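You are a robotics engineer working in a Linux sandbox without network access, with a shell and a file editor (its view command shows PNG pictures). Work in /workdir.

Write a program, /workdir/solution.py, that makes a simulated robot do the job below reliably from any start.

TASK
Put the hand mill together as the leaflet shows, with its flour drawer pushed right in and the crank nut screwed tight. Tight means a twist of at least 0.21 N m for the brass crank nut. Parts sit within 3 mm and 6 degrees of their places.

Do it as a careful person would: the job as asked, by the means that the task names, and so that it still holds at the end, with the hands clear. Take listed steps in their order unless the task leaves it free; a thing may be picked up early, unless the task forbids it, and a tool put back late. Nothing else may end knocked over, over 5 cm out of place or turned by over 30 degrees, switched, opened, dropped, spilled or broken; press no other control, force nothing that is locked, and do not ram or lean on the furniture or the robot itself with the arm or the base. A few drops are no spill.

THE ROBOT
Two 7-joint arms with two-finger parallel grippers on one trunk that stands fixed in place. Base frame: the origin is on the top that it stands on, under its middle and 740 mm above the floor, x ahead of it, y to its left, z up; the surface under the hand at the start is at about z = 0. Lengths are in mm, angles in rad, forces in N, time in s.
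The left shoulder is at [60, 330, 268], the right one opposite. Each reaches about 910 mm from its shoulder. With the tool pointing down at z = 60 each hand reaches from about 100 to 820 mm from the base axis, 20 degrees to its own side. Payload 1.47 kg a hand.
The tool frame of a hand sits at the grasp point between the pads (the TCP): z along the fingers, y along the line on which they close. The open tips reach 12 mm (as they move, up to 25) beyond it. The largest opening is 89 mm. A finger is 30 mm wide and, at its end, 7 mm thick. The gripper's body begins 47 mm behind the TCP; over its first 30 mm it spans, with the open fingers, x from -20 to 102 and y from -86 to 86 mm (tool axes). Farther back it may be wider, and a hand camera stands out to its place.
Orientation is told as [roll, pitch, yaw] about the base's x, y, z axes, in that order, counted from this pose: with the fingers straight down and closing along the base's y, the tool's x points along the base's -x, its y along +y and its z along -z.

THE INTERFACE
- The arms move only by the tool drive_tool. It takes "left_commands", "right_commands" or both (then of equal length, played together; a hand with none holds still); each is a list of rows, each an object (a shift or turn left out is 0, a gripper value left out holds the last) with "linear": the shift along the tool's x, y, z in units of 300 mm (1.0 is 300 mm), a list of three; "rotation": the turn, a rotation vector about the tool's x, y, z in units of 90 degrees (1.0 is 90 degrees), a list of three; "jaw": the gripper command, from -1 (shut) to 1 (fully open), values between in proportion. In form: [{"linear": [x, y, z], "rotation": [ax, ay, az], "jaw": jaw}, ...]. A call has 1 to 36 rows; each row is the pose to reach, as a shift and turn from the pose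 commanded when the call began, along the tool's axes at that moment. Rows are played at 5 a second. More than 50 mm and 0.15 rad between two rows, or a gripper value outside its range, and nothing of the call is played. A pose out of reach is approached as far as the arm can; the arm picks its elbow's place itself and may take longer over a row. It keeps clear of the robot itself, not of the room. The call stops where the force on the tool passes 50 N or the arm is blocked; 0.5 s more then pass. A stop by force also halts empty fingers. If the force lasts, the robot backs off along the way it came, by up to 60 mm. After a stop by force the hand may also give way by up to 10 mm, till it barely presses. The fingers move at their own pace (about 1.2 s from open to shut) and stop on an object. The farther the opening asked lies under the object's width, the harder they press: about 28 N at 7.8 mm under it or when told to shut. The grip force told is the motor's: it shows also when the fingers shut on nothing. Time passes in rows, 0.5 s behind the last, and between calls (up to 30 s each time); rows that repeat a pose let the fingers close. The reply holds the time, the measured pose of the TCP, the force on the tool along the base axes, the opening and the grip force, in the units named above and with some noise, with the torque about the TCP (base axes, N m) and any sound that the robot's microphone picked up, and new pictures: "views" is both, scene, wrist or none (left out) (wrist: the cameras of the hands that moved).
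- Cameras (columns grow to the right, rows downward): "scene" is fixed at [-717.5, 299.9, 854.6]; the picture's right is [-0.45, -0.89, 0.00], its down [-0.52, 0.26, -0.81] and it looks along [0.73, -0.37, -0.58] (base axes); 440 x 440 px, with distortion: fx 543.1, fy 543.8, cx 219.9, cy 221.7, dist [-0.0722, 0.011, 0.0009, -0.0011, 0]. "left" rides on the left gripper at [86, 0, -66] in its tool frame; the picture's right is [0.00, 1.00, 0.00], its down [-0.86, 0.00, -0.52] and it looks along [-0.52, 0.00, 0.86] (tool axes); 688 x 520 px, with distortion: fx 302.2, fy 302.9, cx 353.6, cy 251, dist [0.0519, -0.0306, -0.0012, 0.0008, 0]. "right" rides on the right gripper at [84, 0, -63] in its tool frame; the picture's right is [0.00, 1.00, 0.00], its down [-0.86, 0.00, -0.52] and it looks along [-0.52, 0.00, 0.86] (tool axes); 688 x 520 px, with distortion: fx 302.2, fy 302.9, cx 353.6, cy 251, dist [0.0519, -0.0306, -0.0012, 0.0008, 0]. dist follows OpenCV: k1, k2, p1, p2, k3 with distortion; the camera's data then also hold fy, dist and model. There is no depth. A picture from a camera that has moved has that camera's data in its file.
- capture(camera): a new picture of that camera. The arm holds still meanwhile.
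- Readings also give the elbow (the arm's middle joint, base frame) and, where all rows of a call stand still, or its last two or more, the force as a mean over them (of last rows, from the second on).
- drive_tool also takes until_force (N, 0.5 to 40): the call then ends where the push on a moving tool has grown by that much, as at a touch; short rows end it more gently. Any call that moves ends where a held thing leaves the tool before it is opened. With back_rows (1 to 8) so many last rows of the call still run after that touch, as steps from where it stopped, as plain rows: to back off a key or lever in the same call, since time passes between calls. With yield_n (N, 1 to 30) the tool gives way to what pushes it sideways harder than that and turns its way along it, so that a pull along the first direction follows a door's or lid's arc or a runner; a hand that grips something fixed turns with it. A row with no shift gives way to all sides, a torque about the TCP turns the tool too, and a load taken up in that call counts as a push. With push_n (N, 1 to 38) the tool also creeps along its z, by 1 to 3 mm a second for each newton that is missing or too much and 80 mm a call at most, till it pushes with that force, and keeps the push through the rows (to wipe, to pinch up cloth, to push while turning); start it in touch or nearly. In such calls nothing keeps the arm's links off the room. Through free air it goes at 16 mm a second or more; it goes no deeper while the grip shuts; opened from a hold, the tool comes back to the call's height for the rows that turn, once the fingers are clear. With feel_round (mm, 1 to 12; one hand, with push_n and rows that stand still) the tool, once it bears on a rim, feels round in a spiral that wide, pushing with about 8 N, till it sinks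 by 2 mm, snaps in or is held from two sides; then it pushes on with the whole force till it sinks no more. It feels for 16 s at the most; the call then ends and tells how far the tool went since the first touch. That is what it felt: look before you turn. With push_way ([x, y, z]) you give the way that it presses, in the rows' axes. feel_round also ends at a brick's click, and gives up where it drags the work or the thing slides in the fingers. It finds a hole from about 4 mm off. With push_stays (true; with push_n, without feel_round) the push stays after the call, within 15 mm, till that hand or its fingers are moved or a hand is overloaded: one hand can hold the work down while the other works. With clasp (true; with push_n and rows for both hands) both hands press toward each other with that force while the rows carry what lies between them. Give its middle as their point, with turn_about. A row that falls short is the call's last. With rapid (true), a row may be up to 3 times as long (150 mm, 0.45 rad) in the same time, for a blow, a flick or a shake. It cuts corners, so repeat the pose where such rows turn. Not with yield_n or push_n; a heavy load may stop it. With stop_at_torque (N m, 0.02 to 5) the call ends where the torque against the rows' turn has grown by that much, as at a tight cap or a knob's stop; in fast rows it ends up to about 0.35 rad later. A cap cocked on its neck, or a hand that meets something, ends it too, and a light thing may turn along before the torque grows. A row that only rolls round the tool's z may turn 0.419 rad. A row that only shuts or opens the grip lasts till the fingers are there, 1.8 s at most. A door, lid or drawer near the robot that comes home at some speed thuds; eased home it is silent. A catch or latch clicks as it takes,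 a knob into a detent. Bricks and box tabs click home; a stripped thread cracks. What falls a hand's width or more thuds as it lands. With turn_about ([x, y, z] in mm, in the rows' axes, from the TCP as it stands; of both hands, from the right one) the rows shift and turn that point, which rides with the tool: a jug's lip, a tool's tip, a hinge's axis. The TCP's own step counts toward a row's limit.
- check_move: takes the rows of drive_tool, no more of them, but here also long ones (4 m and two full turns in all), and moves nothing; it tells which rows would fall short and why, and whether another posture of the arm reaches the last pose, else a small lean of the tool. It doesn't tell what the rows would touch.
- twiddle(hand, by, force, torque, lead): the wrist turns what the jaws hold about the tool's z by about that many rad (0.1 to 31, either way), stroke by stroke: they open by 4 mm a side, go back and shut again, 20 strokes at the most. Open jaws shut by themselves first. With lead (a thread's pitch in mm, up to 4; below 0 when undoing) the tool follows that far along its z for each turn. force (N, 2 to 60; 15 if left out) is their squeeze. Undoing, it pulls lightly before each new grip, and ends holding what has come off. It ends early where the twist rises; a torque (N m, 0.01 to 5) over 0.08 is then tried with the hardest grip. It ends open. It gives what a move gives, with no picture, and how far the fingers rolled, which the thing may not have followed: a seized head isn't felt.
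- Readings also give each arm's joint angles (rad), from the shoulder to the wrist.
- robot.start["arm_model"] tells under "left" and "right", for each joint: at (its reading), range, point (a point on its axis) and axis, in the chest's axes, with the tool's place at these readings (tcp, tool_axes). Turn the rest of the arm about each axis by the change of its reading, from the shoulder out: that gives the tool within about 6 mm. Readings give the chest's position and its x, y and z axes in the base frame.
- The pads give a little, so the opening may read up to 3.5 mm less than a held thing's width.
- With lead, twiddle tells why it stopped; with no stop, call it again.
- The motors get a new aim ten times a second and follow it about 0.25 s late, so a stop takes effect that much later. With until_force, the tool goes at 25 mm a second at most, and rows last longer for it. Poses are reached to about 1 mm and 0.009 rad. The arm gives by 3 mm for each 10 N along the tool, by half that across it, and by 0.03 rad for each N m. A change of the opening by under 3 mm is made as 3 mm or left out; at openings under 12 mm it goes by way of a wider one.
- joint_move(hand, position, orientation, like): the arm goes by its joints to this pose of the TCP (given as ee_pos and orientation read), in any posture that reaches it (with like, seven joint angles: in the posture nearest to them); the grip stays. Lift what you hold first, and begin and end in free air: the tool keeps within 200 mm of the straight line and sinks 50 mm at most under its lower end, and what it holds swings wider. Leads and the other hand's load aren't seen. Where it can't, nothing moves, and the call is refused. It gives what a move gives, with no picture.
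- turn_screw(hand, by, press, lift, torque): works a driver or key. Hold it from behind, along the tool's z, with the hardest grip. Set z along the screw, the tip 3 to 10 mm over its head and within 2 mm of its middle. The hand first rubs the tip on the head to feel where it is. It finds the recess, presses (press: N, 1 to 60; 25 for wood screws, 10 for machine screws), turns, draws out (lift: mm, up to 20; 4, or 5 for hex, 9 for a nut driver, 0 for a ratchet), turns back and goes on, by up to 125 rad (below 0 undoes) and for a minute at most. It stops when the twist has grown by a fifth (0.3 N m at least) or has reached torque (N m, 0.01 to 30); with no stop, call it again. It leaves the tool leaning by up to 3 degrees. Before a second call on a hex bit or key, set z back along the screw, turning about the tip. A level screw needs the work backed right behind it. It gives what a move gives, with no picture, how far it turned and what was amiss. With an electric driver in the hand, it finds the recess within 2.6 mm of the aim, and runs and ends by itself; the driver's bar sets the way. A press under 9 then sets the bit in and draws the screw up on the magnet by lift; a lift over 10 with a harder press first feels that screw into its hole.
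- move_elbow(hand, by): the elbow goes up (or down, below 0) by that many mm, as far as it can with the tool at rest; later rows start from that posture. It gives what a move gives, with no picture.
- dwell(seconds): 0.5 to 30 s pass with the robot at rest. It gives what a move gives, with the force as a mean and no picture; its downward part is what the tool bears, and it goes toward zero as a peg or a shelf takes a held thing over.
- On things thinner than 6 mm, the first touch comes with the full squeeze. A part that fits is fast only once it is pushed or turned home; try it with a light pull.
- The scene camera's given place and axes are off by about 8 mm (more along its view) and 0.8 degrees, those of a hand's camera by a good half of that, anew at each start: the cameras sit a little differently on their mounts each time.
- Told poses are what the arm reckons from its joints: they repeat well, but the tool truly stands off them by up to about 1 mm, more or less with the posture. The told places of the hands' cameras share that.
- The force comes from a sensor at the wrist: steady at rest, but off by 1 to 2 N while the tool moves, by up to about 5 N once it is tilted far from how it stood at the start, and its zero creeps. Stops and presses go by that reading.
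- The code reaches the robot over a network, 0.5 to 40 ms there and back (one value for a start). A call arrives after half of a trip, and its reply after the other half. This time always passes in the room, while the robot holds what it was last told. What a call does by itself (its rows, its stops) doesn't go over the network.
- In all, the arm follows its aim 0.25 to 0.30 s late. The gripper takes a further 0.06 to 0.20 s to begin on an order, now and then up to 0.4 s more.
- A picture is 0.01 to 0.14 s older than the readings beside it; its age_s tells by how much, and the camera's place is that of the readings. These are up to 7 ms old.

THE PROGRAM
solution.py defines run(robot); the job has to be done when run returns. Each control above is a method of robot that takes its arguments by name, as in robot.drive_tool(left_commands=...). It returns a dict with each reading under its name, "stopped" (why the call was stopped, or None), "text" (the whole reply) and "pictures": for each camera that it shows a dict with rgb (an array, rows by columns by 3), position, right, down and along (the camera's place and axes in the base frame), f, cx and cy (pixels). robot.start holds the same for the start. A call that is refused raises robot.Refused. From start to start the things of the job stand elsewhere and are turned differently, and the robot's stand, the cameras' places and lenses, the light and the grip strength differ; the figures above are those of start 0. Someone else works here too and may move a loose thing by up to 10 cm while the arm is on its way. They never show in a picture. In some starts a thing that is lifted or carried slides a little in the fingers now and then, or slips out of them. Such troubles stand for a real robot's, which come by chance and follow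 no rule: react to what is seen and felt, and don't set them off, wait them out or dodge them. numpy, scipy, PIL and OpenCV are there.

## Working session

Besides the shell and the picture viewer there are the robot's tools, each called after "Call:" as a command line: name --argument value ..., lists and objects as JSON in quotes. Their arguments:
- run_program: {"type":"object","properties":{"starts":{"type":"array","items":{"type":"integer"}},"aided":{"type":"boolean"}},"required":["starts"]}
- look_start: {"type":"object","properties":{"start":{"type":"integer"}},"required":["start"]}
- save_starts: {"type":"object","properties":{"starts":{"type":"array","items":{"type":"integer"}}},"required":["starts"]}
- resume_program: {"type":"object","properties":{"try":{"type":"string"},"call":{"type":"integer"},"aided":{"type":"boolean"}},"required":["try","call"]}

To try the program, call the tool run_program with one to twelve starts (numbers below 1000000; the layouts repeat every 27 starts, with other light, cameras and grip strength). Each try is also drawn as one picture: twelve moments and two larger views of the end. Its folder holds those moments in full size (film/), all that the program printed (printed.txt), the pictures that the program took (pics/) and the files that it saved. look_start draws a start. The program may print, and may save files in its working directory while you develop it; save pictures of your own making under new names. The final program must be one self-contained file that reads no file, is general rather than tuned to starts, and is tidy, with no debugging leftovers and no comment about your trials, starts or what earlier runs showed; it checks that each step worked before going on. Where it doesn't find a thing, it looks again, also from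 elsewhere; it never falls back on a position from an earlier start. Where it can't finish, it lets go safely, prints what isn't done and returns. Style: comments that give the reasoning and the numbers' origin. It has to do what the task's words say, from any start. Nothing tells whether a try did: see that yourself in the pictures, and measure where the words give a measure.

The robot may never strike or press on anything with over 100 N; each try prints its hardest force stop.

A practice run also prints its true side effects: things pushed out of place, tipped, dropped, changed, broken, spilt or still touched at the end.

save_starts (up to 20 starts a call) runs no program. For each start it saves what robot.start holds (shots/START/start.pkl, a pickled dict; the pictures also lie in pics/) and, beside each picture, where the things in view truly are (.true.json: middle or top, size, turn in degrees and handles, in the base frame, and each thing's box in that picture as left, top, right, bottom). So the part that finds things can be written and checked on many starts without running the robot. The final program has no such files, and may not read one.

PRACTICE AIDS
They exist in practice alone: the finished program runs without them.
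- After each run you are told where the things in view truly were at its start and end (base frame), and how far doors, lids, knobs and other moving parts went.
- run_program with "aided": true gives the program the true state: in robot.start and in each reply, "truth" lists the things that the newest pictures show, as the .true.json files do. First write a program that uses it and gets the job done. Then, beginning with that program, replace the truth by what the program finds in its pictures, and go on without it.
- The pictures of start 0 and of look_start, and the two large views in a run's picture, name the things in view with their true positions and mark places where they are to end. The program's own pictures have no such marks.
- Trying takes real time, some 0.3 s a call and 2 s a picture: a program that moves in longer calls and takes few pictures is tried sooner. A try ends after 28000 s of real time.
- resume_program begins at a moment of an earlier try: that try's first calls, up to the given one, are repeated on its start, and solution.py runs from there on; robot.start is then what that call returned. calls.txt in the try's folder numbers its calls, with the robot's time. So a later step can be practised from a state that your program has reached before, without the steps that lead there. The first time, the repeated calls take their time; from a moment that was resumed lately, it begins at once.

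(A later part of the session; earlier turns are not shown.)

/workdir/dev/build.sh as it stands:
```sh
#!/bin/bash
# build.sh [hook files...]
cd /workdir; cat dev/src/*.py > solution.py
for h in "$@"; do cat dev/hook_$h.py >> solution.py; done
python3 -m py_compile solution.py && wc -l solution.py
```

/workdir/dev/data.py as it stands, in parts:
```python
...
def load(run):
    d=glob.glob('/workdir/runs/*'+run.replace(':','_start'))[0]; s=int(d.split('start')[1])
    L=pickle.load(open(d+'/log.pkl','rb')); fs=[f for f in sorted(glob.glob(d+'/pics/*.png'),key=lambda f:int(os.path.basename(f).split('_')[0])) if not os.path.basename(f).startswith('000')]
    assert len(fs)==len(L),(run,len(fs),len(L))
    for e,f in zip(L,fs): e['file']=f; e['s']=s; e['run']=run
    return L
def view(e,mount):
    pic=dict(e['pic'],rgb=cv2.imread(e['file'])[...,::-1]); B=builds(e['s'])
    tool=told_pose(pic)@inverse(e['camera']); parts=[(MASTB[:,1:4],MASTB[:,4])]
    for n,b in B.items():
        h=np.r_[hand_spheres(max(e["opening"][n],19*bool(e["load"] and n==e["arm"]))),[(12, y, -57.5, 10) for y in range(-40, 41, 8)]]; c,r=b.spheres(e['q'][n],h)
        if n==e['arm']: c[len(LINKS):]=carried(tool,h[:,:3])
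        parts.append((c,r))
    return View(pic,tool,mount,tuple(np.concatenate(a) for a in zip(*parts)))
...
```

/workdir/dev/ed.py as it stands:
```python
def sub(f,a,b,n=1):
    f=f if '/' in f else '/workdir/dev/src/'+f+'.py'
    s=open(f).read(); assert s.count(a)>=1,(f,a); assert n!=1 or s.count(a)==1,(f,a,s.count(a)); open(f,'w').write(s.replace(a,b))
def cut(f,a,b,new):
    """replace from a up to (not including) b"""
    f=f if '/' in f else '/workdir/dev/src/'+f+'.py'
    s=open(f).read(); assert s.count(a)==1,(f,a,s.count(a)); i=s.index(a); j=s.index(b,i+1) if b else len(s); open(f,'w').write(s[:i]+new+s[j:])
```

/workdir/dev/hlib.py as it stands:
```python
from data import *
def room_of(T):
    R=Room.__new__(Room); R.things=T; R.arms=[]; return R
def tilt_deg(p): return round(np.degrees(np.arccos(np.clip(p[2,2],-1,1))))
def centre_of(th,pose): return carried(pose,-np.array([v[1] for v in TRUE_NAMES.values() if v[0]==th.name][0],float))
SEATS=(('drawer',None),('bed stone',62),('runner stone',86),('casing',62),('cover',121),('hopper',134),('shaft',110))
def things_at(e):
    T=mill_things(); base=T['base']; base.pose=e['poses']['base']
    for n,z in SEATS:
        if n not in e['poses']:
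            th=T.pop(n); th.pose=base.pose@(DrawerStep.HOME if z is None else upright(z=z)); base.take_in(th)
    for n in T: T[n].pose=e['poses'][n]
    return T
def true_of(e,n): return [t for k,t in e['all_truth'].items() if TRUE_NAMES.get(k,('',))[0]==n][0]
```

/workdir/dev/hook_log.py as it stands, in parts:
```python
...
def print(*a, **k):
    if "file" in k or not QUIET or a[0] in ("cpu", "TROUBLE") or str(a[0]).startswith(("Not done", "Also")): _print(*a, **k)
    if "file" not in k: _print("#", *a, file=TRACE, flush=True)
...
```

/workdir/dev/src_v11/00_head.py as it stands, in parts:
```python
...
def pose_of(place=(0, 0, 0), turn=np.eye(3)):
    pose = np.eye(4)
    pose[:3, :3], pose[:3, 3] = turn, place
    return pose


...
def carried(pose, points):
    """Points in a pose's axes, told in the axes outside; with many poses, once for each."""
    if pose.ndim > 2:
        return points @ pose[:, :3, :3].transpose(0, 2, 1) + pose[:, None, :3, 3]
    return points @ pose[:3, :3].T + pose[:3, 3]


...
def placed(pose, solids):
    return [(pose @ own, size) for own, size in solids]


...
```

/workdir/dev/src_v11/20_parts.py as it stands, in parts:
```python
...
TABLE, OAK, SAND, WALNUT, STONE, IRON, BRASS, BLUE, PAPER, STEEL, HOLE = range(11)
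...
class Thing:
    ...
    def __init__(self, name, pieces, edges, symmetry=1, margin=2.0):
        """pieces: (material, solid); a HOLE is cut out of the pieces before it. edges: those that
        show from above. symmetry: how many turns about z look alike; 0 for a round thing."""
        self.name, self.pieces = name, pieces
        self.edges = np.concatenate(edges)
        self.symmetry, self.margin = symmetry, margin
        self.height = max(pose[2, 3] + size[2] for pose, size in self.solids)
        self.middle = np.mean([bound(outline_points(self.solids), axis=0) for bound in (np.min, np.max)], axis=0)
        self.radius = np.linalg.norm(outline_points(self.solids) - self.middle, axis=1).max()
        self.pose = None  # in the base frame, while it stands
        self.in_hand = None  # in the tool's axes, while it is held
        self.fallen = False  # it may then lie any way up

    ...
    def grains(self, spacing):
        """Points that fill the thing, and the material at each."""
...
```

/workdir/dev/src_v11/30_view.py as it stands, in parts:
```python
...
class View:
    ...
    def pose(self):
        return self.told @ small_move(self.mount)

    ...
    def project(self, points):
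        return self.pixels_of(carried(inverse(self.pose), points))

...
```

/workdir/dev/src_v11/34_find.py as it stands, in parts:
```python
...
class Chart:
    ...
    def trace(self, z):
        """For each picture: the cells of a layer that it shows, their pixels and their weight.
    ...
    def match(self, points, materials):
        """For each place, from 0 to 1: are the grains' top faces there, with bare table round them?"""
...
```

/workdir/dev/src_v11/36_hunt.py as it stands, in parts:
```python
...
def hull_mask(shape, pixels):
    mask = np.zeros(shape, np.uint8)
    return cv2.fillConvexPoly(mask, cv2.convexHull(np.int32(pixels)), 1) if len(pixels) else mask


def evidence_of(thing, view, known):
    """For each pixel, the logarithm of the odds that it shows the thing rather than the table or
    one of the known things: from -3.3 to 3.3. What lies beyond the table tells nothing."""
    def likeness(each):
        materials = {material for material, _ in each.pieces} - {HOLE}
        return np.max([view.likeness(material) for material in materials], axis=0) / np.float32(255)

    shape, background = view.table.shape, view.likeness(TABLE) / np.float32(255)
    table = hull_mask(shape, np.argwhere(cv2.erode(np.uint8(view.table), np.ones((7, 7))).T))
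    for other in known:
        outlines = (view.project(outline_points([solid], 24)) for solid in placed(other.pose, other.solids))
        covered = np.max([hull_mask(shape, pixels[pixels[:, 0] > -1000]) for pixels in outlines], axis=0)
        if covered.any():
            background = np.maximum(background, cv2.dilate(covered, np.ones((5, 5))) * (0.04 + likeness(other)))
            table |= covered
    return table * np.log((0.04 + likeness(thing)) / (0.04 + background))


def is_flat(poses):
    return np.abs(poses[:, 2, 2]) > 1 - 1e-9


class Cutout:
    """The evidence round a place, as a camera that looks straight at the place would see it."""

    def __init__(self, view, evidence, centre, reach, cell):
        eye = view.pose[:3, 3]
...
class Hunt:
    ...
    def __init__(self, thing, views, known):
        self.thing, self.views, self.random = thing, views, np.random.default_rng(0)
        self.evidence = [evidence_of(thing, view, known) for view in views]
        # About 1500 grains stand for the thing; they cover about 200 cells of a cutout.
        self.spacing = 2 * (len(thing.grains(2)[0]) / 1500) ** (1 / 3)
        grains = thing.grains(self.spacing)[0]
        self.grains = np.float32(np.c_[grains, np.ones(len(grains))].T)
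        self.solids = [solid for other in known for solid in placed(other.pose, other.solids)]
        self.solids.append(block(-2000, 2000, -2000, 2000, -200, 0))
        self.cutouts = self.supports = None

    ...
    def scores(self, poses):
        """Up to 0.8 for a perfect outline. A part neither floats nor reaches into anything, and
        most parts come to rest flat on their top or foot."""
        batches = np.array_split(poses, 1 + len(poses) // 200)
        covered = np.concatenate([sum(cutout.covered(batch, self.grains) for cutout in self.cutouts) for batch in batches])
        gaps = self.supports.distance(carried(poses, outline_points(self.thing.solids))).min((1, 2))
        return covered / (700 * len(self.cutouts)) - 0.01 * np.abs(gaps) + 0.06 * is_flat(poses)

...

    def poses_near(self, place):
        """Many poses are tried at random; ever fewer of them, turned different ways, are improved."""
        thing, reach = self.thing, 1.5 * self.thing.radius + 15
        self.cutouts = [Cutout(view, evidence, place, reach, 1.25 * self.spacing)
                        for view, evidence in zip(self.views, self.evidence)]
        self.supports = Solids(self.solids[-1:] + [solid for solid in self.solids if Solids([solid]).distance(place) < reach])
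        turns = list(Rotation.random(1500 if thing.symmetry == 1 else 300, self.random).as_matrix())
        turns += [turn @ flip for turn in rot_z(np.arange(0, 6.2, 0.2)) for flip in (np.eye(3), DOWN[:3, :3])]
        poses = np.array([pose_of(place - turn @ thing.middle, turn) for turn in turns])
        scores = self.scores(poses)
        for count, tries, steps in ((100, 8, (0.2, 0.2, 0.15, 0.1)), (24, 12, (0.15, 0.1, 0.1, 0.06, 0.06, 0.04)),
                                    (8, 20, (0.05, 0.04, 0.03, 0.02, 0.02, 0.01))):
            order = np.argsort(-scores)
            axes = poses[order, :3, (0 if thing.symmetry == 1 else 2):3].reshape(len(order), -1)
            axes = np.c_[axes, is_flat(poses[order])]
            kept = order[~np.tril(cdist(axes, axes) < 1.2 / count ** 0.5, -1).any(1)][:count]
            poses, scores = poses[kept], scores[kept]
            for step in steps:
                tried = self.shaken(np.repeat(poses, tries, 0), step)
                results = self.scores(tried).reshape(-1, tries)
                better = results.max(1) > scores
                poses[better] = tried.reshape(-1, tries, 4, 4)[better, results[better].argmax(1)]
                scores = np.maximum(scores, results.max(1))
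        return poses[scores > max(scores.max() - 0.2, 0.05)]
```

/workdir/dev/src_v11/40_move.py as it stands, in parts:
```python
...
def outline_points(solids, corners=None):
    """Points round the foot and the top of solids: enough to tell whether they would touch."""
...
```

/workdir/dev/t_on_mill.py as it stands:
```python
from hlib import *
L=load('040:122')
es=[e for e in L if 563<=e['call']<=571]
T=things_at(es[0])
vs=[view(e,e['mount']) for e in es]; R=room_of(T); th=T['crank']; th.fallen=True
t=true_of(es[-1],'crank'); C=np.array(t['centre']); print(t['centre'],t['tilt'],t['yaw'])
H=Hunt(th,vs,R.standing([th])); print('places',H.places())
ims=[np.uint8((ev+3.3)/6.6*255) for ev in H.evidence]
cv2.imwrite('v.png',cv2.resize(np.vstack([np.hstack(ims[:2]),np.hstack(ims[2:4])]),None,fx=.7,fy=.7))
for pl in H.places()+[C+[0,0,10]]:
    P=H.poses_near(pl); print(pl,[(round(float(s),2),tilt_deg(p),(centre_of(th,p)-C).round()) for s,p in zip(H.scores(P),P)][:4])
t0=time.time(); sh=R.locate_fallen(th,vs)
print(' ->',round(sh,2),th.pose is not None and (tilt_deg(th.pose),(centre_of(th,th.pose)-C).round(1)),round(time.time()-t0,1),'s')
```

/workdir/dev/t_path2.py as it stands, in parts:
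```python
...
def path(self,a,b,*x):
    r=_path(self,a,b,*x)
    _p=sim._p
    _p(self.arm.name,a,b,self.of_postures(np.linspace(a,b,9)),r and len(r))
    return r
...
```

```bash
cd /workdir/dev; export OMP_NUM_THREADS=1 OPENBLAS_NUM_THREADS=1; cat ed.py; cat > e.py <<'EOF'
from ed import *
cut('36_hunt','def evidence_of','def is_flat','''def evidence_of(thing, view, known):
    """For each pixel, the logarithm of the odds that it shows the thing rather than the table or
    one of the known things: from -3.3 to 3.3. What lies beyond the table tells nothing."""
    def likeness(materials):
        return 0.04 + np.max([view.likeness(material) for material in set(materials) - {HOLE}], axis=0) / np.float32(255)

    def widened(mask):
        return cv2.dilate(np.uint8(mask), np.ones((5, 5)))

    shape, background = view.table.shape, likeness([TABLE])
    table = hull_mask(shape, np.argwhere(cv2.erode(np.uint8(view.table), np.ones((7, 7))).T))
    for other in known:
        # Seen from above, the higher pieces hide the lower ones.
        shown = np.full(shape, HOLE)
        for material, solid in sorted(other.pieces, key=lambda piece: top_of(piece[1])):
            pixels = view.project(outline_points(placed(other.pose, [solid]), 24))
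            shown[hull_mask(shape, pixels[pixels[:, 0] > -1000]) * (material != HOLE) > 0] = material
        for material in set(np.unique(shown)) - {HOLE}:
            # In its shadows, a thing's pieces look like one another.
            alike = np.maximum(likeness([material]), 0.25 * likeness(map(first, other.pieces)))
            background = np.maximum(background, widened(shown == material) * alike)
        table |= shown != HOLE
    return table * np.log(likeness(map(first, thing.pieces)) / background)


''')
sub('20_parts','self.height = max(pose[2, 3] + size[2] for pose, size in self.solids)','self.height = max(map(top_of, self.solids))')
EOF
python3 e.py; cat src/00_head.py
```

```text
def sub(f,a,b,n=1):
    f=f if '/' in f else '/workdir/dev/src/'+f+'.py'
    s=open(f).read(); assert s.count(a)>=1,(f,a); assert n!=1 or s.count(a)==1,(f,a,s.count(a)); open(f,'w').write(s.replace(a,b))
def cut(f,a,b,new):
    """replace from a up to (not including) b"""
    f=f if '/' in f else '/workdir/dev/src/'+f+'.py'
    s=open(f).read(); assert s.count(a)==1,(f,a,s.count(a)); i=s.index(a); j=s.index(b,i+1) if b else len(s); open(f,'w').write(s[:i]+new+s[j:])
"""Puts the hand mill together as its leaflet shows.

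Lengths are in mm, angles in rad, forces in N; a pose is a 4 x 4 matrix in the base frame.
"""
import copy
from collections import namedtuple
from itertools import islice, product

import cv2
import numpy as np
from scipy.linalg import block_diag
from scipy.sparse.csgraph import dijkstra
from scipy.spatial import ConvexHull
from scipy.spatial.distance import cdist
from scipy.spatial.transform import Rotation


class Trouble(Exception):
    """A step did not work out; the text says what was seen or felt."""

    def __init__(self, text, lost=None):
        """lost: a thing that may not be where it was taken to be."""
        super().__init__(text)
        self.lost = lost


# ---------------------------------------------------------------------------------------------
# Poses and solids
# ---------------------------------------------------------------------------------------------

def axis_turn(angle, i, j):
    """Rotation matrices that turn axis i toward axis j."""
    angle = np.asarray(angle, float)
    turn = np.zeros(angle.shape + (3, 3))
    turn[..., 3 - i - j, 3 - i - j] = 1
    turn[..., i, i] = turn[..., j, j] = np.cos(angle)
    turn[..., j, i] = np.sin(angle)
    turn[..., i, j] = -np.sin(angle)
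    return turn


def rot_z(angle):
    return axis_turn(angle, 0, 1)


def rot_y(angle):
    return axis_turn(angle, 2, 0)


def first(option):
    return option[0]


def wrap(angle, period=2 * np.pi):
    return (angle + period / 2) % period - period / 2


def pose_of(place=(0, 0, 0), turn=np.eye(3)):
    pose = np.eye(4)
    pose[:3, :3], pose[:3, 3] = turn, place
    return pose


def upright(x=0.0, y=0.0, z=0.0, yaw=0.0):
    return pose_of((x, y, z), rot_z(yaw))


def raised(pose, by):
    return upright(z=by) @ pose


def inverse(pose):
    return pose_of(-pose[:3, :3].T @ pose[:3, 3], pose[:3, :3].T)


def carried(pose, points):
    """Points in a pose's axes, told in the axes outside; with many poses, once for each."""
    if pose.ndim > 2:
        return points @ pose[:, :3, :3].transpose(0, 2, 1) + pose[:, None, :3, 3]
    return points @ pose[:3, :3].T + pose[:3, 3]


def small_move(six):
    """The pose made of a shift and a rotation vector."""
    return pose_of(six[:3], Rotation.from_rotvec(six[3:]).as_matrix())


def six_of(pose):
    return np.r_[pose[:3, 3], Rotation.from_matrix(pose[:3, :3]).as_rotvec()]


def yaw_of(pose):
    return np.arctan2(pose[1, 0] - pose[0, 1], pose[0, 0] + pose[1, 1])


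def tilt_of(pose):
    return np.arccos(min(1.0, abs(pose[2, 2])))


def apart(a, b):
    return np.linalg.norm(a[:3, 3] - b[:3, 3])


def is_near(a, b, distance, angle):
    return apart(a, b) < distance and np.linalg.norm(six_of(inverse(a) @ b)[3:]) < angle


# The tool's axes at orientation [0, 0, 0]: fingers down, closing along y.
DOWN = pose_of(turn=np.diag([-1.0, 1.0, -1.0]))


def block(x0, x1, y0, y1, z0, z1):
    """A solid is its pose and (half length, half width, half height, radius of its corners)."""
    return (upright((x0 + x1) / 2, (y0 + y1) / 2, (z0 + z1) / 2),
            np.array([(x1 - x0) / 2, (y1 - y0) / 2, (z1 - z0) / 2, 0.0]))


def drum(radius, z0, z1, x=0.0, y=0.0):
    return upright(x, y, (z0 + z1) / 2), np.array([0.0, 0.0, (z1 - z0) / 2, radius])


def placed(pose, solids):
    return [(pose @ own, size) for own, size in solids]


class Solids:
    """Solids stacked in arrays, for testing many points or rays at once."""

    def __init__(self, solids):
        poses = np.array([pose for pose, _ in solids])
        self.size = np.array([size for _, size in solids], np.float32)
        self.axes = poses[:, :3, :3].transpose(1, 2, 0).reshape(3, -1).astype(np.float32)
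        self.offset = np.einsum("mi,mij->jm", poses[:, :3, 3], poses[:, :3, :3]).astype(np.float32)

    def local(self, points):
        """x, y and z of each point in each solid's own axes."""
        flat = points.reshape(-1, 3).astype(np.float32) @ self.axes
        return np.moveaxis(flat.reshape(points.shape[:-1] + self.offset.shape) - self.offset, -2, 0)

    def outside_outline(self, x, y):
        u, v = np.abs(x) - self.size[:, 0], np.abs(y) - self.size[:, 1]
        return self.box_distance(u, v) - self.size[:, 3]

    @staticmethod
    def box_distance(u, v):
        a, b = np.maximum(u, 0), np.maximum(v, 0)
        return np.sqrt(a * a + b * b) + np.minimum(np.maximum(u, v), 0)

    def distance(self, points):
        x, y, z = self.local(points)
        return self.box_distance(self.outside_outline(x, y), np.abs(z) - self.size[:, 2])

    def hide(self, points, eye):
        """Which points lie behind a solid. The first 3 mm of a ray are left out, so that a
        solid does not hide its own edges; the rest has to miss each outline by 0.3 mm."""
        way = eye - points
        way /= np.linalg.norm(way, axis=1, keepdims=True)
        start = self.local(points + 3 * way)
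        step = self.local(eye)[:, None] - start
        with np.errstate(divide="ignore", invalid="ignore"):
            ends = (np.array([-1, 1])[:, None, None] * self.size[:, 2] - start[2]) / step[2]
            nearest = -(start[:2] * step[:2]).sum(0) / (step[:2] ** 2).sum(0)
        enter, leave = np.maximum(ends.min(0), 0), np.minimum(ends.max(0), 1)
        # Only the stretch of the ray near the solid needs testing.
        span = (self.size[:, :2].sum(1) + 1) / np.maximum(np.hypot(step[0], step[1]), 1)
        along = np.clip(nearest + np.linspace(-1, 1, 21)[:, None, None] * span, enter, leave)
        gap = self.outside_outline(start[0] + along * step[0], start[1] + along * step[1]).min(0)
        return ((enter < leave) & (gap < 0.3)).any(1)
```

```bash
cd /workdir/dev; export OMP_NUM_THREADS=1 OPENBLAS_NUM_THREADS=1; cat > e.py <<'EOF'
from ed import *
sub('00_head','''def placed(pose, solids):''','''def top_of(solid):
    return solid[0][2, 3] + solid[1][2]


def placed(pose, solids):''')
EOF
python3 e.py; python3 t_on_mill.py; (timeout 560 python3 t_hunt4.py real > /tmp/a.txt 2>&1 &  timeout 560 python3 t_hunt4.py old > /tmp/b.txt 2>&1; wait); cat /tmp/a.txt /tmp/b.txt
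```

```text
[128.0, -155.0, 177.0] 180 40.0
places [array([  84.47, -194.99,  188.  ]), array([ 162.47, -122.99,  200.  ]), array([ 582.47, -254.99,  104.  ])]
[  84.47 -194.99  188.  ] [(0.33, 8, array([-3., -1., 40.]))]
[ 162.47 -122.99  200.  ] [(0.2, 0, array([ -2., -11.,   9.])), (0.27, 0, array([-3., -4., 39.])), (0.19, 9, array([-5., -2., 38.])), (0.12, 22, array([-6., -6.,  8.]))]
[ 582.47 -254.99  104.  ] [(0.09, 0, array([ 457., -112., -112.]))]
[ 128. -155.  187.] [(0.42, 180, array([ 1., -1.,  4.])), (0.35, 178, array([-1., -1.,  5.])), (0.31, 180, array([-2., -4.,  3.])), (0.28, 0, array([ 0., -2., 40.]))]
 -> 0.34 (7, array([-1.9, -1.1, 37.7])) 2.2 s
033:15@398 shaft 1 [ 693. -387.   80.] 0 -> 0.33 100 342.2 0.8 s
039:121@558 shaft 1 [ 330. -150.  195.] 1 -> 0.26 13 100.6 0.7 s
040:122@242 drawer 1 [413. 379.  20.] 0 -> 0 False 999 0.5 s
040:122@463 shaft 1 [ 470. -493.    7.] 90 -> 0.75 101 8.4 0.8 s
040:122@560 crank 4 [ 128. -155.  177.] 180 -> 0.34 7 37.8 2.8 s
040:131@318 shaft 1 [ 412. -286.    7.] 90 -> 0.7 101 12.7 1.0 s
25 / 31
024:3 dropped shaft 4 [ 640. -170.    7.] 90 -> 0.64 89 9.8 2.8 s
60 / 61
```

View /workdir/dev/v.png

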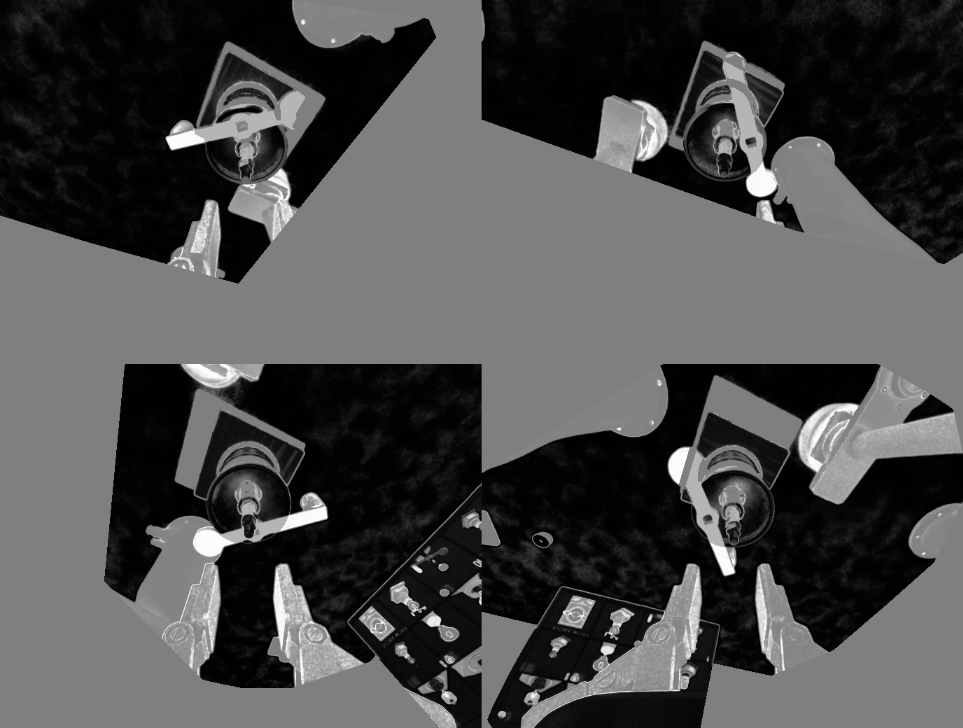

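```bash
cd /workdir/dev; export OMP_NUM_THREADS=1 OPENBLAS_NUM_THREADS=1; cat > e.py <<'EOF'
from ed import *
sub('36_hunt','''        self.grains = np.float32(np.c_[grains, np.ones(len(grains))].T)
''','''        self.grains, self.centre = np.float32(np.c_[grains, np.ones(len(grains))].T), grains.mean(0)
''')
sub('36_hunt','pose_of(place - turn @ thing.middle, turn)','pose_of(place - turn @ self.centre, turn)')
sub('36_hunt','''        return poses[scores > max(scores.max() - 0.2, 0.05)]
''','''        # A long part may show best at one end; the search is then begun anew from its centre.
        centre = carried(poses[scores.argmax()], self.centre)
        if again and scores.max() > 0.05 and np.linalg.norm(centre - place) > 0.3 * thing.radius:
            return self.poses_near(centre, False)
        return poses[scores > max(scores.max() - 0.2, 0.05)]
''')
sub('36_hunt','def poses_near(self, place):','def poses_near(self, place, again=True):')
EOF
python3 e.py; python3 t_on_mill.py; (timeout 560 python3 t_hunt4.py real > /tmp/a.txt 2>&1 &  timeout 560 python3 t_hunt4.py old > /tmp/b.txt 2>&1; wait); cat /tmp/a.txt /tmp/b.txt
```

```text
[128.0, -155.0, 177.0] 180 40.0
places [array([  84.47, -194.99,  188.  ]), array([ 162.47, -122.99,  200.  ]), array([ 582.47, -254.99,  104.  ])]
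[  84.47 -194.99  188.  ] [(0.39, 180, array([-1., -1.,  6.])), (0.31, 180, array([-1., -2.,  5.])), (0.24, 178, array([-1., -2.,  4.])), (0.28, 166, array([-3.,  2.,  7.]))]
[ 162.47 -122.99  200.  ] [(0.39, 180, array([-1., -2.,  4.])), (0.3, 180, array([-3., -4.,  3.])), (0.31, 171, array([ 1., -3.,  5.])), (0.29, 167, array([-3.,  2.,  1.]))]
[ 582.47 -254.99  104.  ] [(0.06, 180, array([ 457., -114., -129.])), (0.06, 180, array([ 429., -103., -119.])), (0.06, 0, array([ 439., -107., -100.])), (0.05, 0, array([ 456., -108.,  -98.]))]
[ 128. -155.  187.] [(0.41, 180, array([-2., -2.,  5.])), (0.34, 174, array([ 2., -3.,  5.])), (0.31, 180, array([-1., -3.,  3.])), (0.29, 0, array([-0., -1., 40.]))]
 -> 0.69 (176, array([-0.7, -0.5, -0.4])) 4.8 s
033:15@398 shaft 1 [ 693. -387.   80.] 0 -> 0.23 105 385.0 1.2 s
039:121@558 shaft 1 [ 330. -150.  195.] 1 -> 0.23 14 92.4 0.8 s
040:122@242 drawer 1 [413. 379.  20.] 0 -> 0 False 999 0.6 s
040:122@463 shaft 1 [ 470. -493.    7.] 90 -> 0.0 0 390.9 1.2 s
27 / 31
61 / 61
```

```bash
cd /workdir; cat dev/src/40_move.py
```

```text
# ---------------------------------------------------------------------------------------------
# Keeping clear, and moving
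# ---------------------------------------------------------------------------------------------
OPEN = 88.8  # the largest opening
TRAVEL_SLACK = 15.0  # kept on top of all margins while an arm goes by its joints
CARRY_LEG = 90.0  # a move by the joints takes a second or so: a load then goes at 0.1 m/s
SWEEP = np.array([450, 450, 300, 350, 150, 200, 60.0])  # roughly, mm of arm moved per rad


def outline_points(solids, corners=None):
    """Points round the foot and the top of solids: enough to tell whether they would touch."""
    points = []
    for pose, (a, b, half_height, radius) in solids:
        if radius:
            angles = np.linspace(0, 2 * np.pi, corners or (10 if radius > 15 else 4), endpoint=False)
            rim = radius * np.c_[np.cos(angles), np.sin(angles)]
        else:
            rim = [(x, y) for x in np.linspace(-a, a, 2 + int(a / 12))
                   for y in np.linspace(-b, b, 2 + int(b / 12)) if abs(x) == a or abs(y) == b]
        points += [carried(pose, np.array([(x, y, z) for x, y in rim]))
                   for z in (-half_height, half_height)]
    return np.concatenate(points)


class Clearance:
    """Tells the slack of one arm: its least distance from anything, less the margin for it.

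    The margins follow the models' accuracy: fingers and things are known to a millimetre or two,
    the links' spheres to about 10 mm, the wall to about 15 mm.
    """

    def __init__(self, arm, opening, load=(), skip=(), load_skip=None, other_q=None):
        """load: solids that the hand holds, in tool axes. skip: things left out. load_skip: things
        that the load is meant to meet; given this, it may meet the table, too. other_q: postures
        of the other arm to keep clear of, instead of its present one."""
        self.arm = arm
        room = arm.room
        hand = hand_spheres(opening)
        points = outline_points(load) if load else np.zeros((0, 3))
        self.hand = np.r_[hand, np.c_[points, np.zeros(len(points))]]
        self.radius = np.r_[LINKS[:, 4], self.hand[:, 3]]
        self.grown = self.radius + np.select([self.radius > 40, self.radius > 10], [10, 3], 0.5)
        is_load = self.radius == 0
        self.on_table = np.where(is_load & (load_skip is not None), -np.inf, self.grown)
        solids = MAST + room.unknown
        margins, names = [6.0] * len(solids), [""] * len(solids)
        for name, thing in room.things.items():
            if name not in skip and thing.pose is not None and thing is not arm.load:
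                solids += placed(room.pose_now(thing), thing.solids)
                margins += [thing.margin] * len(thing.solids)
                names += [name] * len(thing.solids)
        self.solids = Solids(solids)
        self.allowance = (self.grown[:, None] + margins).astype(np.float32)
        self.allowance[np.ix_(is_load, np.isin(names, list(load_skip or ())))] = -np.inf
        other = room.other(arm)
        centres, radii = other.spheres(other.q if other_q is None else other_q, hand_spheres(other.opening))
        self.other = centres.reshape(-1, 3)
        # The robot itself stops the arms when their links' spheres are still 20 mm apart.
        self.other_radius = np.resize(radii + 14 * (radii > 40), len(self.other))
        self.walls = room.walls
        link = np.r_[LINKS[:, 0], np.full(len(self.hand), 6)]
        self.moving = np.arange(len(link)) >= 5  # the first five spheres are the fixed pedestal
        outer = (link == 6) & (self.radius != 7) & ~is_load  # the spheres inside the pads add nothing
        # The robot itself keeps the hand 22 mm off the pedestal and upper arm.
        self.own_pairs = [(np.flatnonzero(outer), np.flatnonzero(link <= 1), 24),
                          (np.flatnonzero(np.isin(link, (4, 5)) | is_load), np.flatnonzero(link <= 1), 8),
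                          (np.flatnonzero(outer | is_load), np.flatnonzero(np.isin(link, (2, 3))), 8)]

    def surroundings(self, centres, which):
        """The chosen spheres' slacks toward each solid, the table, each wall and the other arm."""
        grown = self.grown[which, None]
        to_other = (cdist(centres.reshape(-1, 3), self.other) - self.other_radius).min(1)
        slacks = [self.solids.distance(centres) - self.allowance[which],
                  centres[..., 2:] - self.on_table[which, None],
                  -(centres[..., :2] @ self.walls[:, :2].T + self.walls[:, 2]) - grown - 15,
                  to_other.reshape(len(centres), -1, 1) - grown - 8]
        return [each.min(1) for each in slacks]

    def of_hand(self, tools):
        centres = np.array([carried(tool, self.hand[:, :3]) for tool in tools])
        return np.hstack(self.surroundings(centres, slice(len(LINKS), None))).min(1)

    def is_among_things(self, tool):
        """Whether the hand or its load reaches into anything that stands in the room."""
        return self.surroundings(carried(tool, self.hand[None, :, :3]), slice(len(LINKS), None))[0].min() < -2

    def slacks(self, q):
        """A row for each posture, with a column for each thing that the arm might touch."""
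        centres, _ = self.arm.spheres(q, self.hand)
        slacks = self.surroundings(centres[:, self.moving], self.moving)
        for far, near, margin in self.own_pairs:
            gaps = np.linalg.norm(centres[:, far, None] - centres[:, None, near], axis=-1)
            gaps -= self.radius[far, None] + self.radius[near] + margin
            slacks.append(gaps.min((1, 2))[:, None])
        return np.hstack(slacks)

    def of_postures(self, q):
        return self.slacks(q).min(1)

    def best_posture(self, tools):
        """(cost, posture) to begin with for going straight through the poses, or None.

        In straight moves the arm changes its joints as little as it can, so each posture is
        followed by the nearest one at the next pose.
        """
        steps = [tools[0]]
        for goal in tools[1:]:
            steps += between(steps[-1], goal, 35, 0.3)
        if self.of_hand(steps).min() < 0:
            return None
        trail = []
        for tool in steps:
            options = self.arm.postures(tool)
            if not len(options):
                return None
            trail.append(options[cdist(trail[-1], options).argmin(1)] if trail else options)
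        trail = np.stack(trail, 1)
        trail = trail[np.abs(np.diff(trail, axis=1)).max((1, 2), initial=0) < 0.45]
        cost = self.arm.strain(trail).max(1, initial=0)
        order = np.argsort(cost)
        for begin in range(0, len(order), 24):
            batch = order[begin:begin + 24:2]
            slack = self.of_postures(trail[batch].reshape(-1, 7)).reshape(len(batch), -1).min(1)
            if slack.max() >= 0:
                total = np.where(slack >= 0, cost[batch] + 4 / (slack + 2).clip(2, 20), np.inf)
                return total.min(), trail[batch[total.argmin()], 0]
        return None


class Journey:
    """Finds postures between which an arm can go by its joints, from one posture to another."""

    def __init__(self, clearance, start, goal, slack):
        self.clearance, self.arm, self.slack = clearance, clearance.arm, slack
        self.ends = np.array([start, goal])
        # An end that lies within one thing's margin is no excuse for entering another's.
        slacks = clearance.slacks(self.ends)
        self.end_slacks = np.minimum(slacks, slacks.min(1, keepdims=True).clip(0))

    def spare(self, q):
        """The slack asked for tapers toward the ends, which may lie close to things."""
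        near = cdist(q * SWEEP, self.ends * SWEEP)[..., None]
        asked = np.minimum((self.end_slacks - 0.5 + 0.002 * self.slack * near).min(1), self.slack)
        return (self.clearance.slacks(q) - asked).min(1)

    @staticmethod
    def steps(a, b):
        return np.linspace(a, b, 3 + int(np.abs((b - a) * SWEEP).sum() / 25))

    def toll(self, a, b):
        """What a leg costs on top of its length."""
        q = self.steps(a, b)
        if self.spare(q[2::5]).min() < 0 or self.spare(q).min() < 0:
            return np.inf
        # A load is best carried no more tilted than it is at the ends.
        tilts = np.arccos(-self.arm.frames(np.r_[self.ends, q])[1][:, 6, 2, 2].clip(-1, 1))
        return 2500 * max(0.0, tilts.max() - tilts[:2].max() - 0.25) if self.arm.load else 0.0

    def shortest(self, nodes):
        """The best route over way points, or None; a leg is tested only once a route wants it."""
        nodes = np.r_[self.ends, nodes[self.spare(nodes) >= 0]]
        length = cdist(nodes * SWEEP, nodes * SWEEP)
        cost, tested = length + length ** 2 / 3000 + 60, set()
        for _ in range(500):
            total, before = dijkstra(cost, indices=0, return_predecessors=True)
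            if not np.isfinite(total[1]):
                break
            route = [1]
            while route[0]:
                route.insert(0, before[route[0]])
            legs = [leg for leg in zip(route, route[1:]) if leg not in tested]
            if not legs:
                return list(nodes[route])
            for a, b in legs:
                tested |= {(a, b), (b, a)}
                cost[a, b] = cost[b, a] = cost[a, b] + self.toll(nodes[a], nodes[b])
        return None

    def grow(self, tree, toward):
        """Adds a branch to a tree (a list of routes), as far as it is free; tells whether it got there."""
        route = tree[cdist([toward * SWEEP], [each[-1] * SWEEP for each in tree]).argmin()]
        q = self.steps(route[-1], toward)
        free = 1
        while free < len(q) and self.spare(q[free:free + 3]).min() >= 0:
            free += 3
        if free > 1:
            tree.append(route + [q[:free][-1]])
        return free >= len(q)

    def explore(self, nodes):
        """For narrow ways: trees grow from both ends toward random postures till they meet."""
        trees, random = [[[end]] for end in self.ends], self.arm.random
        for count in range(1500):
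            one, other = trees[count % 2], trees[1 - count % 2]
            middle = one[random.integers(len(one))][-1] if count % 4 < 2 else random.choice(nodes)
            size = len(one)
            self.grow(one, np.clip(middle + random.normal(0, 0.25, 7), self.arm.low + 0.1, self.arm.high - 0.1))
            if len(one) > size and self.grow(other, one[-1][-1]):
                route = trees[0][-1] + trees[1][-1][-2::-1]
                return self.shortest(np.array(route[1:-1])) or route
        return None

    def route(self):
        if self.toll(*self.ends) == 0:
            return list(self.ends)
        nodes = self.arm.way_points(*self.ends)
        return self.shortest(nodes) or (self.explore(nodes) if self.slack < TRAVEL_SLACK else None)


def between(start, goal, step, turn):
    """Evenly spaced poses on the straight way from start to goal, without start."""
    six = six_of(inverse(start) @ goal)
    count = int(max(np.linalg.norm(six[:3]) / step, np.linalg.norm(six[3:]) / turn)) + 1
    return [start @ small_move(six * k / count) for k in range(1, count + 1)]


class Arm(Build):
    """One arm with its hand: readings and moves."""

    def __init__(self, name, robot, room):
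        super().__init__(name, robot.start)
        self.robot, self.room = robot, room
        self.random = np.random.default_rng(1)
        self.load = self.hold = None  # the thing in the hand, and the grip on it
        self.read(robot.start)
        self.aim = self.tool  # the commanded pose, from which rows count
        self.home = self.q  # where it waits while the other arm works
        self.mount = np.zeros(6)
        self.camera = inverse(self.tool) @ told_pose(robot.start["pictures"][name])

    def read(self, reply):
        turn = Rotation.from_euler("xyz", reply[self.name + "_orientation"]).as_matrix()
        self.tool = pose_of(reply[self.name + "_ee_pos"], turn) @ DOWN
        self.q = np.array(reply[self.name + "_joint angles"]) * self.signs
        self.opening = reply[self.name + "_grip_width"]
        self.force = np.array(reply[self.name + "_contact_force"])
        self.moment = np.array(reply[self.name + "_moment"])

    def call(self, control, aim, **arguments):
        """Runs a control that is meant to leave the commanded pose at aim."""
        reply = getattr(self.robot, control)(**arguments)
        self.room.last_arm = self
        for arm in self.room.arms:
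            arm.read(reply)
        # Readings scatter by up to 1.5 mm about the commanded pose, so the aim is the better guess
        # of it, unless the call ended elsewhere. A touch puts the tool off it, too.
        went_there = is_near(self.tool, aim, *((6, 0.06) if "until_force" in arguments else (2, 0.02)))
        self.aim = aim if went_there and not reply["stopped"] and "push_n" not in arguments else self.tool
        told = "held thing left" in (reply["stopped"] or "")
        for arm in self.room.arms:
            # A shaft that slides may be caught again by its square, or by its 7 mm stud.
            if arm.load and (arm.opening < 5 if arm.load.name == "shaft" else told or arm.opening < arm.hold.width - 6):
                thing = arm.unload()
                raise Trouble(f"the {thing.name} slipped out of the fingers", thing)
        return reply

    def pads(self):
        """The middle of the pads' hold, in the held thing's axes."""
        return inverse(self.load.in_hand) @ upright(z=finger_reach(self.hold.width) - 6)

    def unload(self):
        thing = self.load
        thing.pose = self.tool @ thing.in_hand
        thing.in_hand = self.load = None
        return thing

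    def play(self, poses, opening=None, **options):
        rows = []
        for pose in poses:
            six = six_of(inverse(self.aim) @ pose)
            rows.append({"linear": (six[:3] / 300).tolist(),
                         "rotation": (six[3:] / (np.pi / 2)).tolist()})
            if opening is not None:
                rows[-1]["jaw"] = float(np.clip(2 * opening / OPEN - 1, -1, 1))
        return self.call("drive_tool", poses[-1], **{self.name + "_commands": rows}, **options)

    def straight(self, goal, step=25, **options):
        """Goes straight to a pose at step mm a row. Tells whether it got there unstopped."""
        poses = between(self.aim, goal, step, 0.12)
        for rows in (poses[begin:begin + 36] for begin in range(0, len(poses), 36)):
            if self.play(rows, **options)["stopped"]:
                return False
            if not is_near(self.tool, rows[-1], 12, 0.15):
                raise Trouble(f"the {self.name} arm could not follow its way")
        return True

    def go(self, goal, step=25):
        """A straight move through free air."""
        if not self.straight(goal, step):
            raise Trouble(f"the {self.name} hand was held up on its way")

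    def grip(self, opening):
        aim = self.aim
        self.play([aim], opening)
        self.aim = aim

    def view_of(self, picture):
        # A picture comes without readings, but with the place of its camera.
        tool = told_pose(picture) @ inverse(self.camera)
        return View(picture, tool, self.mount, self.room.robot_spheres())

    def look(self):
        return self.view_of(self.robot.capture(camera=self.name)["pictures"][self.name])

    def clearance(self):
        """For the arm as it is now. A load may slide on the way, so it also counts as hanging lower."""
        hangs = [upright(z=sag) @ self.load.in_hand for sag in (0, 15)] if self.load else []
        load = [solid for pose in hangs for solid in placed(pose, self.load.solids)]
        return Clearance(self, self.opening, load)

    def rise(self, height):
        """Backs straight up, till hand and load are out of things and over that height, or room runs out."""
        clearance = self.clearance()
        lowest = (carried(self.aim, clearance.hand[:, :3])[:, 2] - clearance.hand[:, 3]).min()
        q, by = self.q, 0
        slack = min(clearance.of_postures(q[None])[0], 0)
        while by < max(height - lowest, 30) or (by < 150 and clearance.is_among_things(raised(self.aim, by))):
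            options = self.postures(raised(self.aim, by + 15))
            q = options[cdist([q], options).argmin()] if len(options) else None
            # At first the fingers may still be round a thing.
            if q is None or (by >= 60 and clearance.of_postures(q[None])[0] < slack):
                break
            by += 15
        self.play(between(self.aim, raised(self.aim, by), 12, 1), until_force=15)

    def way_points(self, start, goal):
        """Postures to travel by: above both ends, and scattered over the arm's reach."""
        found = []
        for end in (start, goal):
            for height in (30, 70, 120, 180, 250):
                options = self.postures(raised(self.tool_at(end), height))
                found += list(options[np.argsort(cdist([end], options)[0])[:1]])
        while len(found) < 170:
            place = self.random.uniform([-150, -650, -100], [650, 650, 170]) + self.shoulder
            options = self.postures(upright(*place, self.random.uniform(0, 7)) @ DOWN)
            if len(options):
                # Mostly easy postures, but some like those at the ends, should these be odd.
                like = (start, goal, None, None)[len(found) % 4]
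                cost = (self.strain(options * [1, 1, 1, 1, 1, 1, 0]) if like is None
                        else cdist([like[:6]], options[:, :6])[0])
                q = options[cost.argmin()]
                share = np.linalg.norm((q - [start, goal])[:, :6] * SWEEP[:6], axis=1) + 1
                q[6] = (start[6] * share[1] + goal[6] * share[0]) / share.sum()
                q[6] = np.clip(q[6] + self.random.normal(0, 0.4), -2.8, 2.8)
                found.append(q)
        # Postures round the direct way, for where the arm has to change its build on the way.
        nearby = np.linspace(start, goal, 60) + self.random.normal(0, 0.3, (60, 7))
        return np.r_[found, nearby[self.room_to_limits(nearby).min(1) > 0.1]]

    def try_travel(self, goal):
        """Goes to a posture by the joints, round all that is known to be in the way."""
        if self.clearance().is_among_things(self.aim):
            self.rise(0)
        for _ in range(3):
            routes = (Journey(self.clearance(), self.q, goal, slack).route() for slack in (TRAVEL_SLACK, 6))
            route = next(filter(None, routes), None)
            if not route:
                break
            # With the upper arm upright, two joints share one axis and may end otherwise than asked.
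            if (all(self.leg(a, b) for a, b in zip(route, route[1:]))
                    or is_near(self.tool, self.tool_at(goal), 3, 0.03)):
                return True
        return False

    def travel(self, goal):
        if not self.try_travel(goal):
            raise Trouble(f"the {self.name} arm found no free way")

    def leg(self, start, goal):
        """joint_move takes another posture where the tool would stray 200 mm from the straight
        line or sink by 50 mm, so a leg is halved till it keeps well within that."""
        q = np.linspace(start, goal, 9)
        places = self.frames(q)[0][:, 6]
        stray = np.linalg.norm(places - np.linspace(places[0], places[-1], 9), axis=1).max()
        sink = places[[0, -1], 2].min() - places[:, 2].min()
        hurried = self.load and np.linalg.norm(places[-1] - places[0]) > CARRY_LEG
        if stray > 80 or sink > 20 or np.abs(goal - start)[:6].max() > 1.2 or hurried:
            return self.leg(start, q[4]) and self.leg(q[4], goal)
        tool = self.tool_at(goal)
        turn = (tool @ DOWN)[:3, :3]
        yaw = np.arctan2(turn[1, 0], turn[0, 0])
        rest = rot_z(-yaw) @ turn
        angles = np.array([np.arctan2(-rest[1, 2], rest[1, 1]), np.arctan2(-rest[2, 0], rest[0, 0]), yaw])
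        try:
            reply = self.call("joint_move", tool, hand=self.name, position=tool[:3, 3].tolist(),
                              orientation=angles.tolist(), like=(goal * self.signs).tolist())
        except self.robot.Refused:
            return False
        if reply["stopped"]:
            raise Trouble(f"the {self.name} arm met something on its way")
        return np.abs(self.q - goal).max() < 0.3
```

```bash
cd /workdir/dev; cat hook_inject.py inj.sh; cat > slips.py <<'EOF'
import glob,re,os,pickle,numpy as np
for d in sorted(glob.glob('/workdir/runs/03[3-9]_*')+glob.glob('/workdir/runs/0[4-9]*')):
    if not os.path.exists(d+'/trace.txt'): continue
    try: L=pickle.load(open(d+'/log.pkl','rb'))
    except Exception: continue
    last=None; out=[]
    for l in open(d+'/trace.txt'):
        m=re.match(r'(\d+) t=(\S+) (\w) (\S+) .*?aim \[([^\]]*)\]',l)
        if m: last=m
        s=re.match(r'# TROUBLE .* the (.*) slipped',l)
        if s:
            n=int(last[1]); e=[e for e in L if e['call']<=n][-1]; p=np.array(last[5].split(),float); b=e['poses']['base'][:2,3]
            who=[w for w in last[4].split('<') if w not in('play','straight','leg','<genexpr>','go','try_travel','travel')]
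            out.append(f"{re.sub('.* the ','',s[1])}@{n} {who[0] if who else 'leg'} z{p[2]:.0f} d{np.linalg.norm(p[:2]-b):.0f}")
    print(os.path.basename(d).replace('_start',':'),'; '.join(out))
EOF
python3 slips.py
```

```text
INJECT = set("__PARTS__".split(","))
_pick = Job.pick
_rng = []
def _pick2(self, thing, plan):
    ok = _pick(self, thing, plan)
    rb = self.room.robot
    if not _rng: _rng.append(np.random.default_rng(int(abs(rb.start["left_ee_pos"][0] * 1000 + rb.start["pictures"]["left"]["rgb"].sum()))))
    rng = _rng[0]
    if not ok or thing.name.split()[0] not in INJECT or thing.name != CURRENT[0]: return ok
    INJECT.discard(thing.name.split()[0])
    arm, room = plan.arm, self.room
    mid = np.array([0, 0, thing.height / 2]); cl = arm.clearance(); here = room.place_of(thing)
    for _ in range(400):
        P = np.r_[(here + rng.random() * (self.mill.pose[:3, 3] - here))[:2] + rng.normal(0, 60, 2), rng.uniform(70, 150)]
        if not 180 < P[0] < 560 or abs(P[1]) > 400 or np.linalg.norm(P[:2] - self.mill.pose[:2, 3]) < 110: continue
        R = rot_z(rng.uniform(0, 7)) @ rot_y(rng.uniform(1.0, 2.0) * (thing.name != "shaft")) @ rot_z(rng.uniform(0, 7)) @ DOWN[:3, :3]
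        p = cl.best_posture([pose_of(P - R @ carried(thing.in_hand, mid), R)])
        if p and p[0] < 3 and arm.try_travel(p[1]): break
    at = room.place_of(thing); arm.unload(); arm.grip(OPEN); arm.straight(arm.aim @ upright(z=-60)); rb.dwell(seconds=2)
    TRUTH.pop([n for n, v in TRUE_NAMES.items() if v[0] == thing.name][0], None)
    raise Trouble(f"INJECTED at {at.round()}", thing)
Job.pick = _pick2
CURRENT = [None]
_persist = Job.persist
def _persist2(self, step):
    CURRENT[0] = step.name
    return _persist(self, step)
Job.persist = _persist2
#!/bin/bash
cd /workdir/dev; ./build.sh log inject; sed -i "s/__PARTS__/$1/" ../solution.py; [ -n "$2" ] && sed -i 's/^SAVE_PICS = False/SAVE_PICS = True/' ../solution.py; true
033:15 casing@298 lower z102 d29; shaft@398 pick z193 d401
033:17 
037:15 
037:17 drawer@29  z143 d117; drawer@138 pick z110 d230; hopper@449  z173 d162
037:21 casing@140 pick z110 d205; hopper@216  z282 d113
037:25 casing@172 leg z236 d170; casing@248 leg z153 d178; hopper@332 leg z156 d350
037:26 crank@264 leg z142 d315
037:5 
038:108 
038:109 
038:110 
038:111 
038:112 
038:114 
038:115 drawer@54 pick z110 d260; casing@202 pick z110 d198; crank@346 pick z110 d376
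038:116 
038:118 
038:119 
039:117 
039:120 
039:121 cover@239  z202 d49; hopper@311  z155 d158; shaft@558  z351 d1; shaft@665 pick z104 d234; crank@809 look_round z330 d24
039:122 
039:124 
039:126 crank@263 leg z155 d442
040:120 
040:122 drawer@49 leg z232 d372; drawer@242 leg z425 d516; shaft@463 leg z220 d456; crank@560  z299 d3
040:127 
040:128 
040:130 runner stone@108 pick z110 d326
040:131 bed stone@127 pick z110 d235; runner stone@187 leg z130 d154; shaft@318 leg z293 d167; shaft@348  z171 d218; crank@476 leg z215 d235; crank@508 pick z111 d282
040:132 
```

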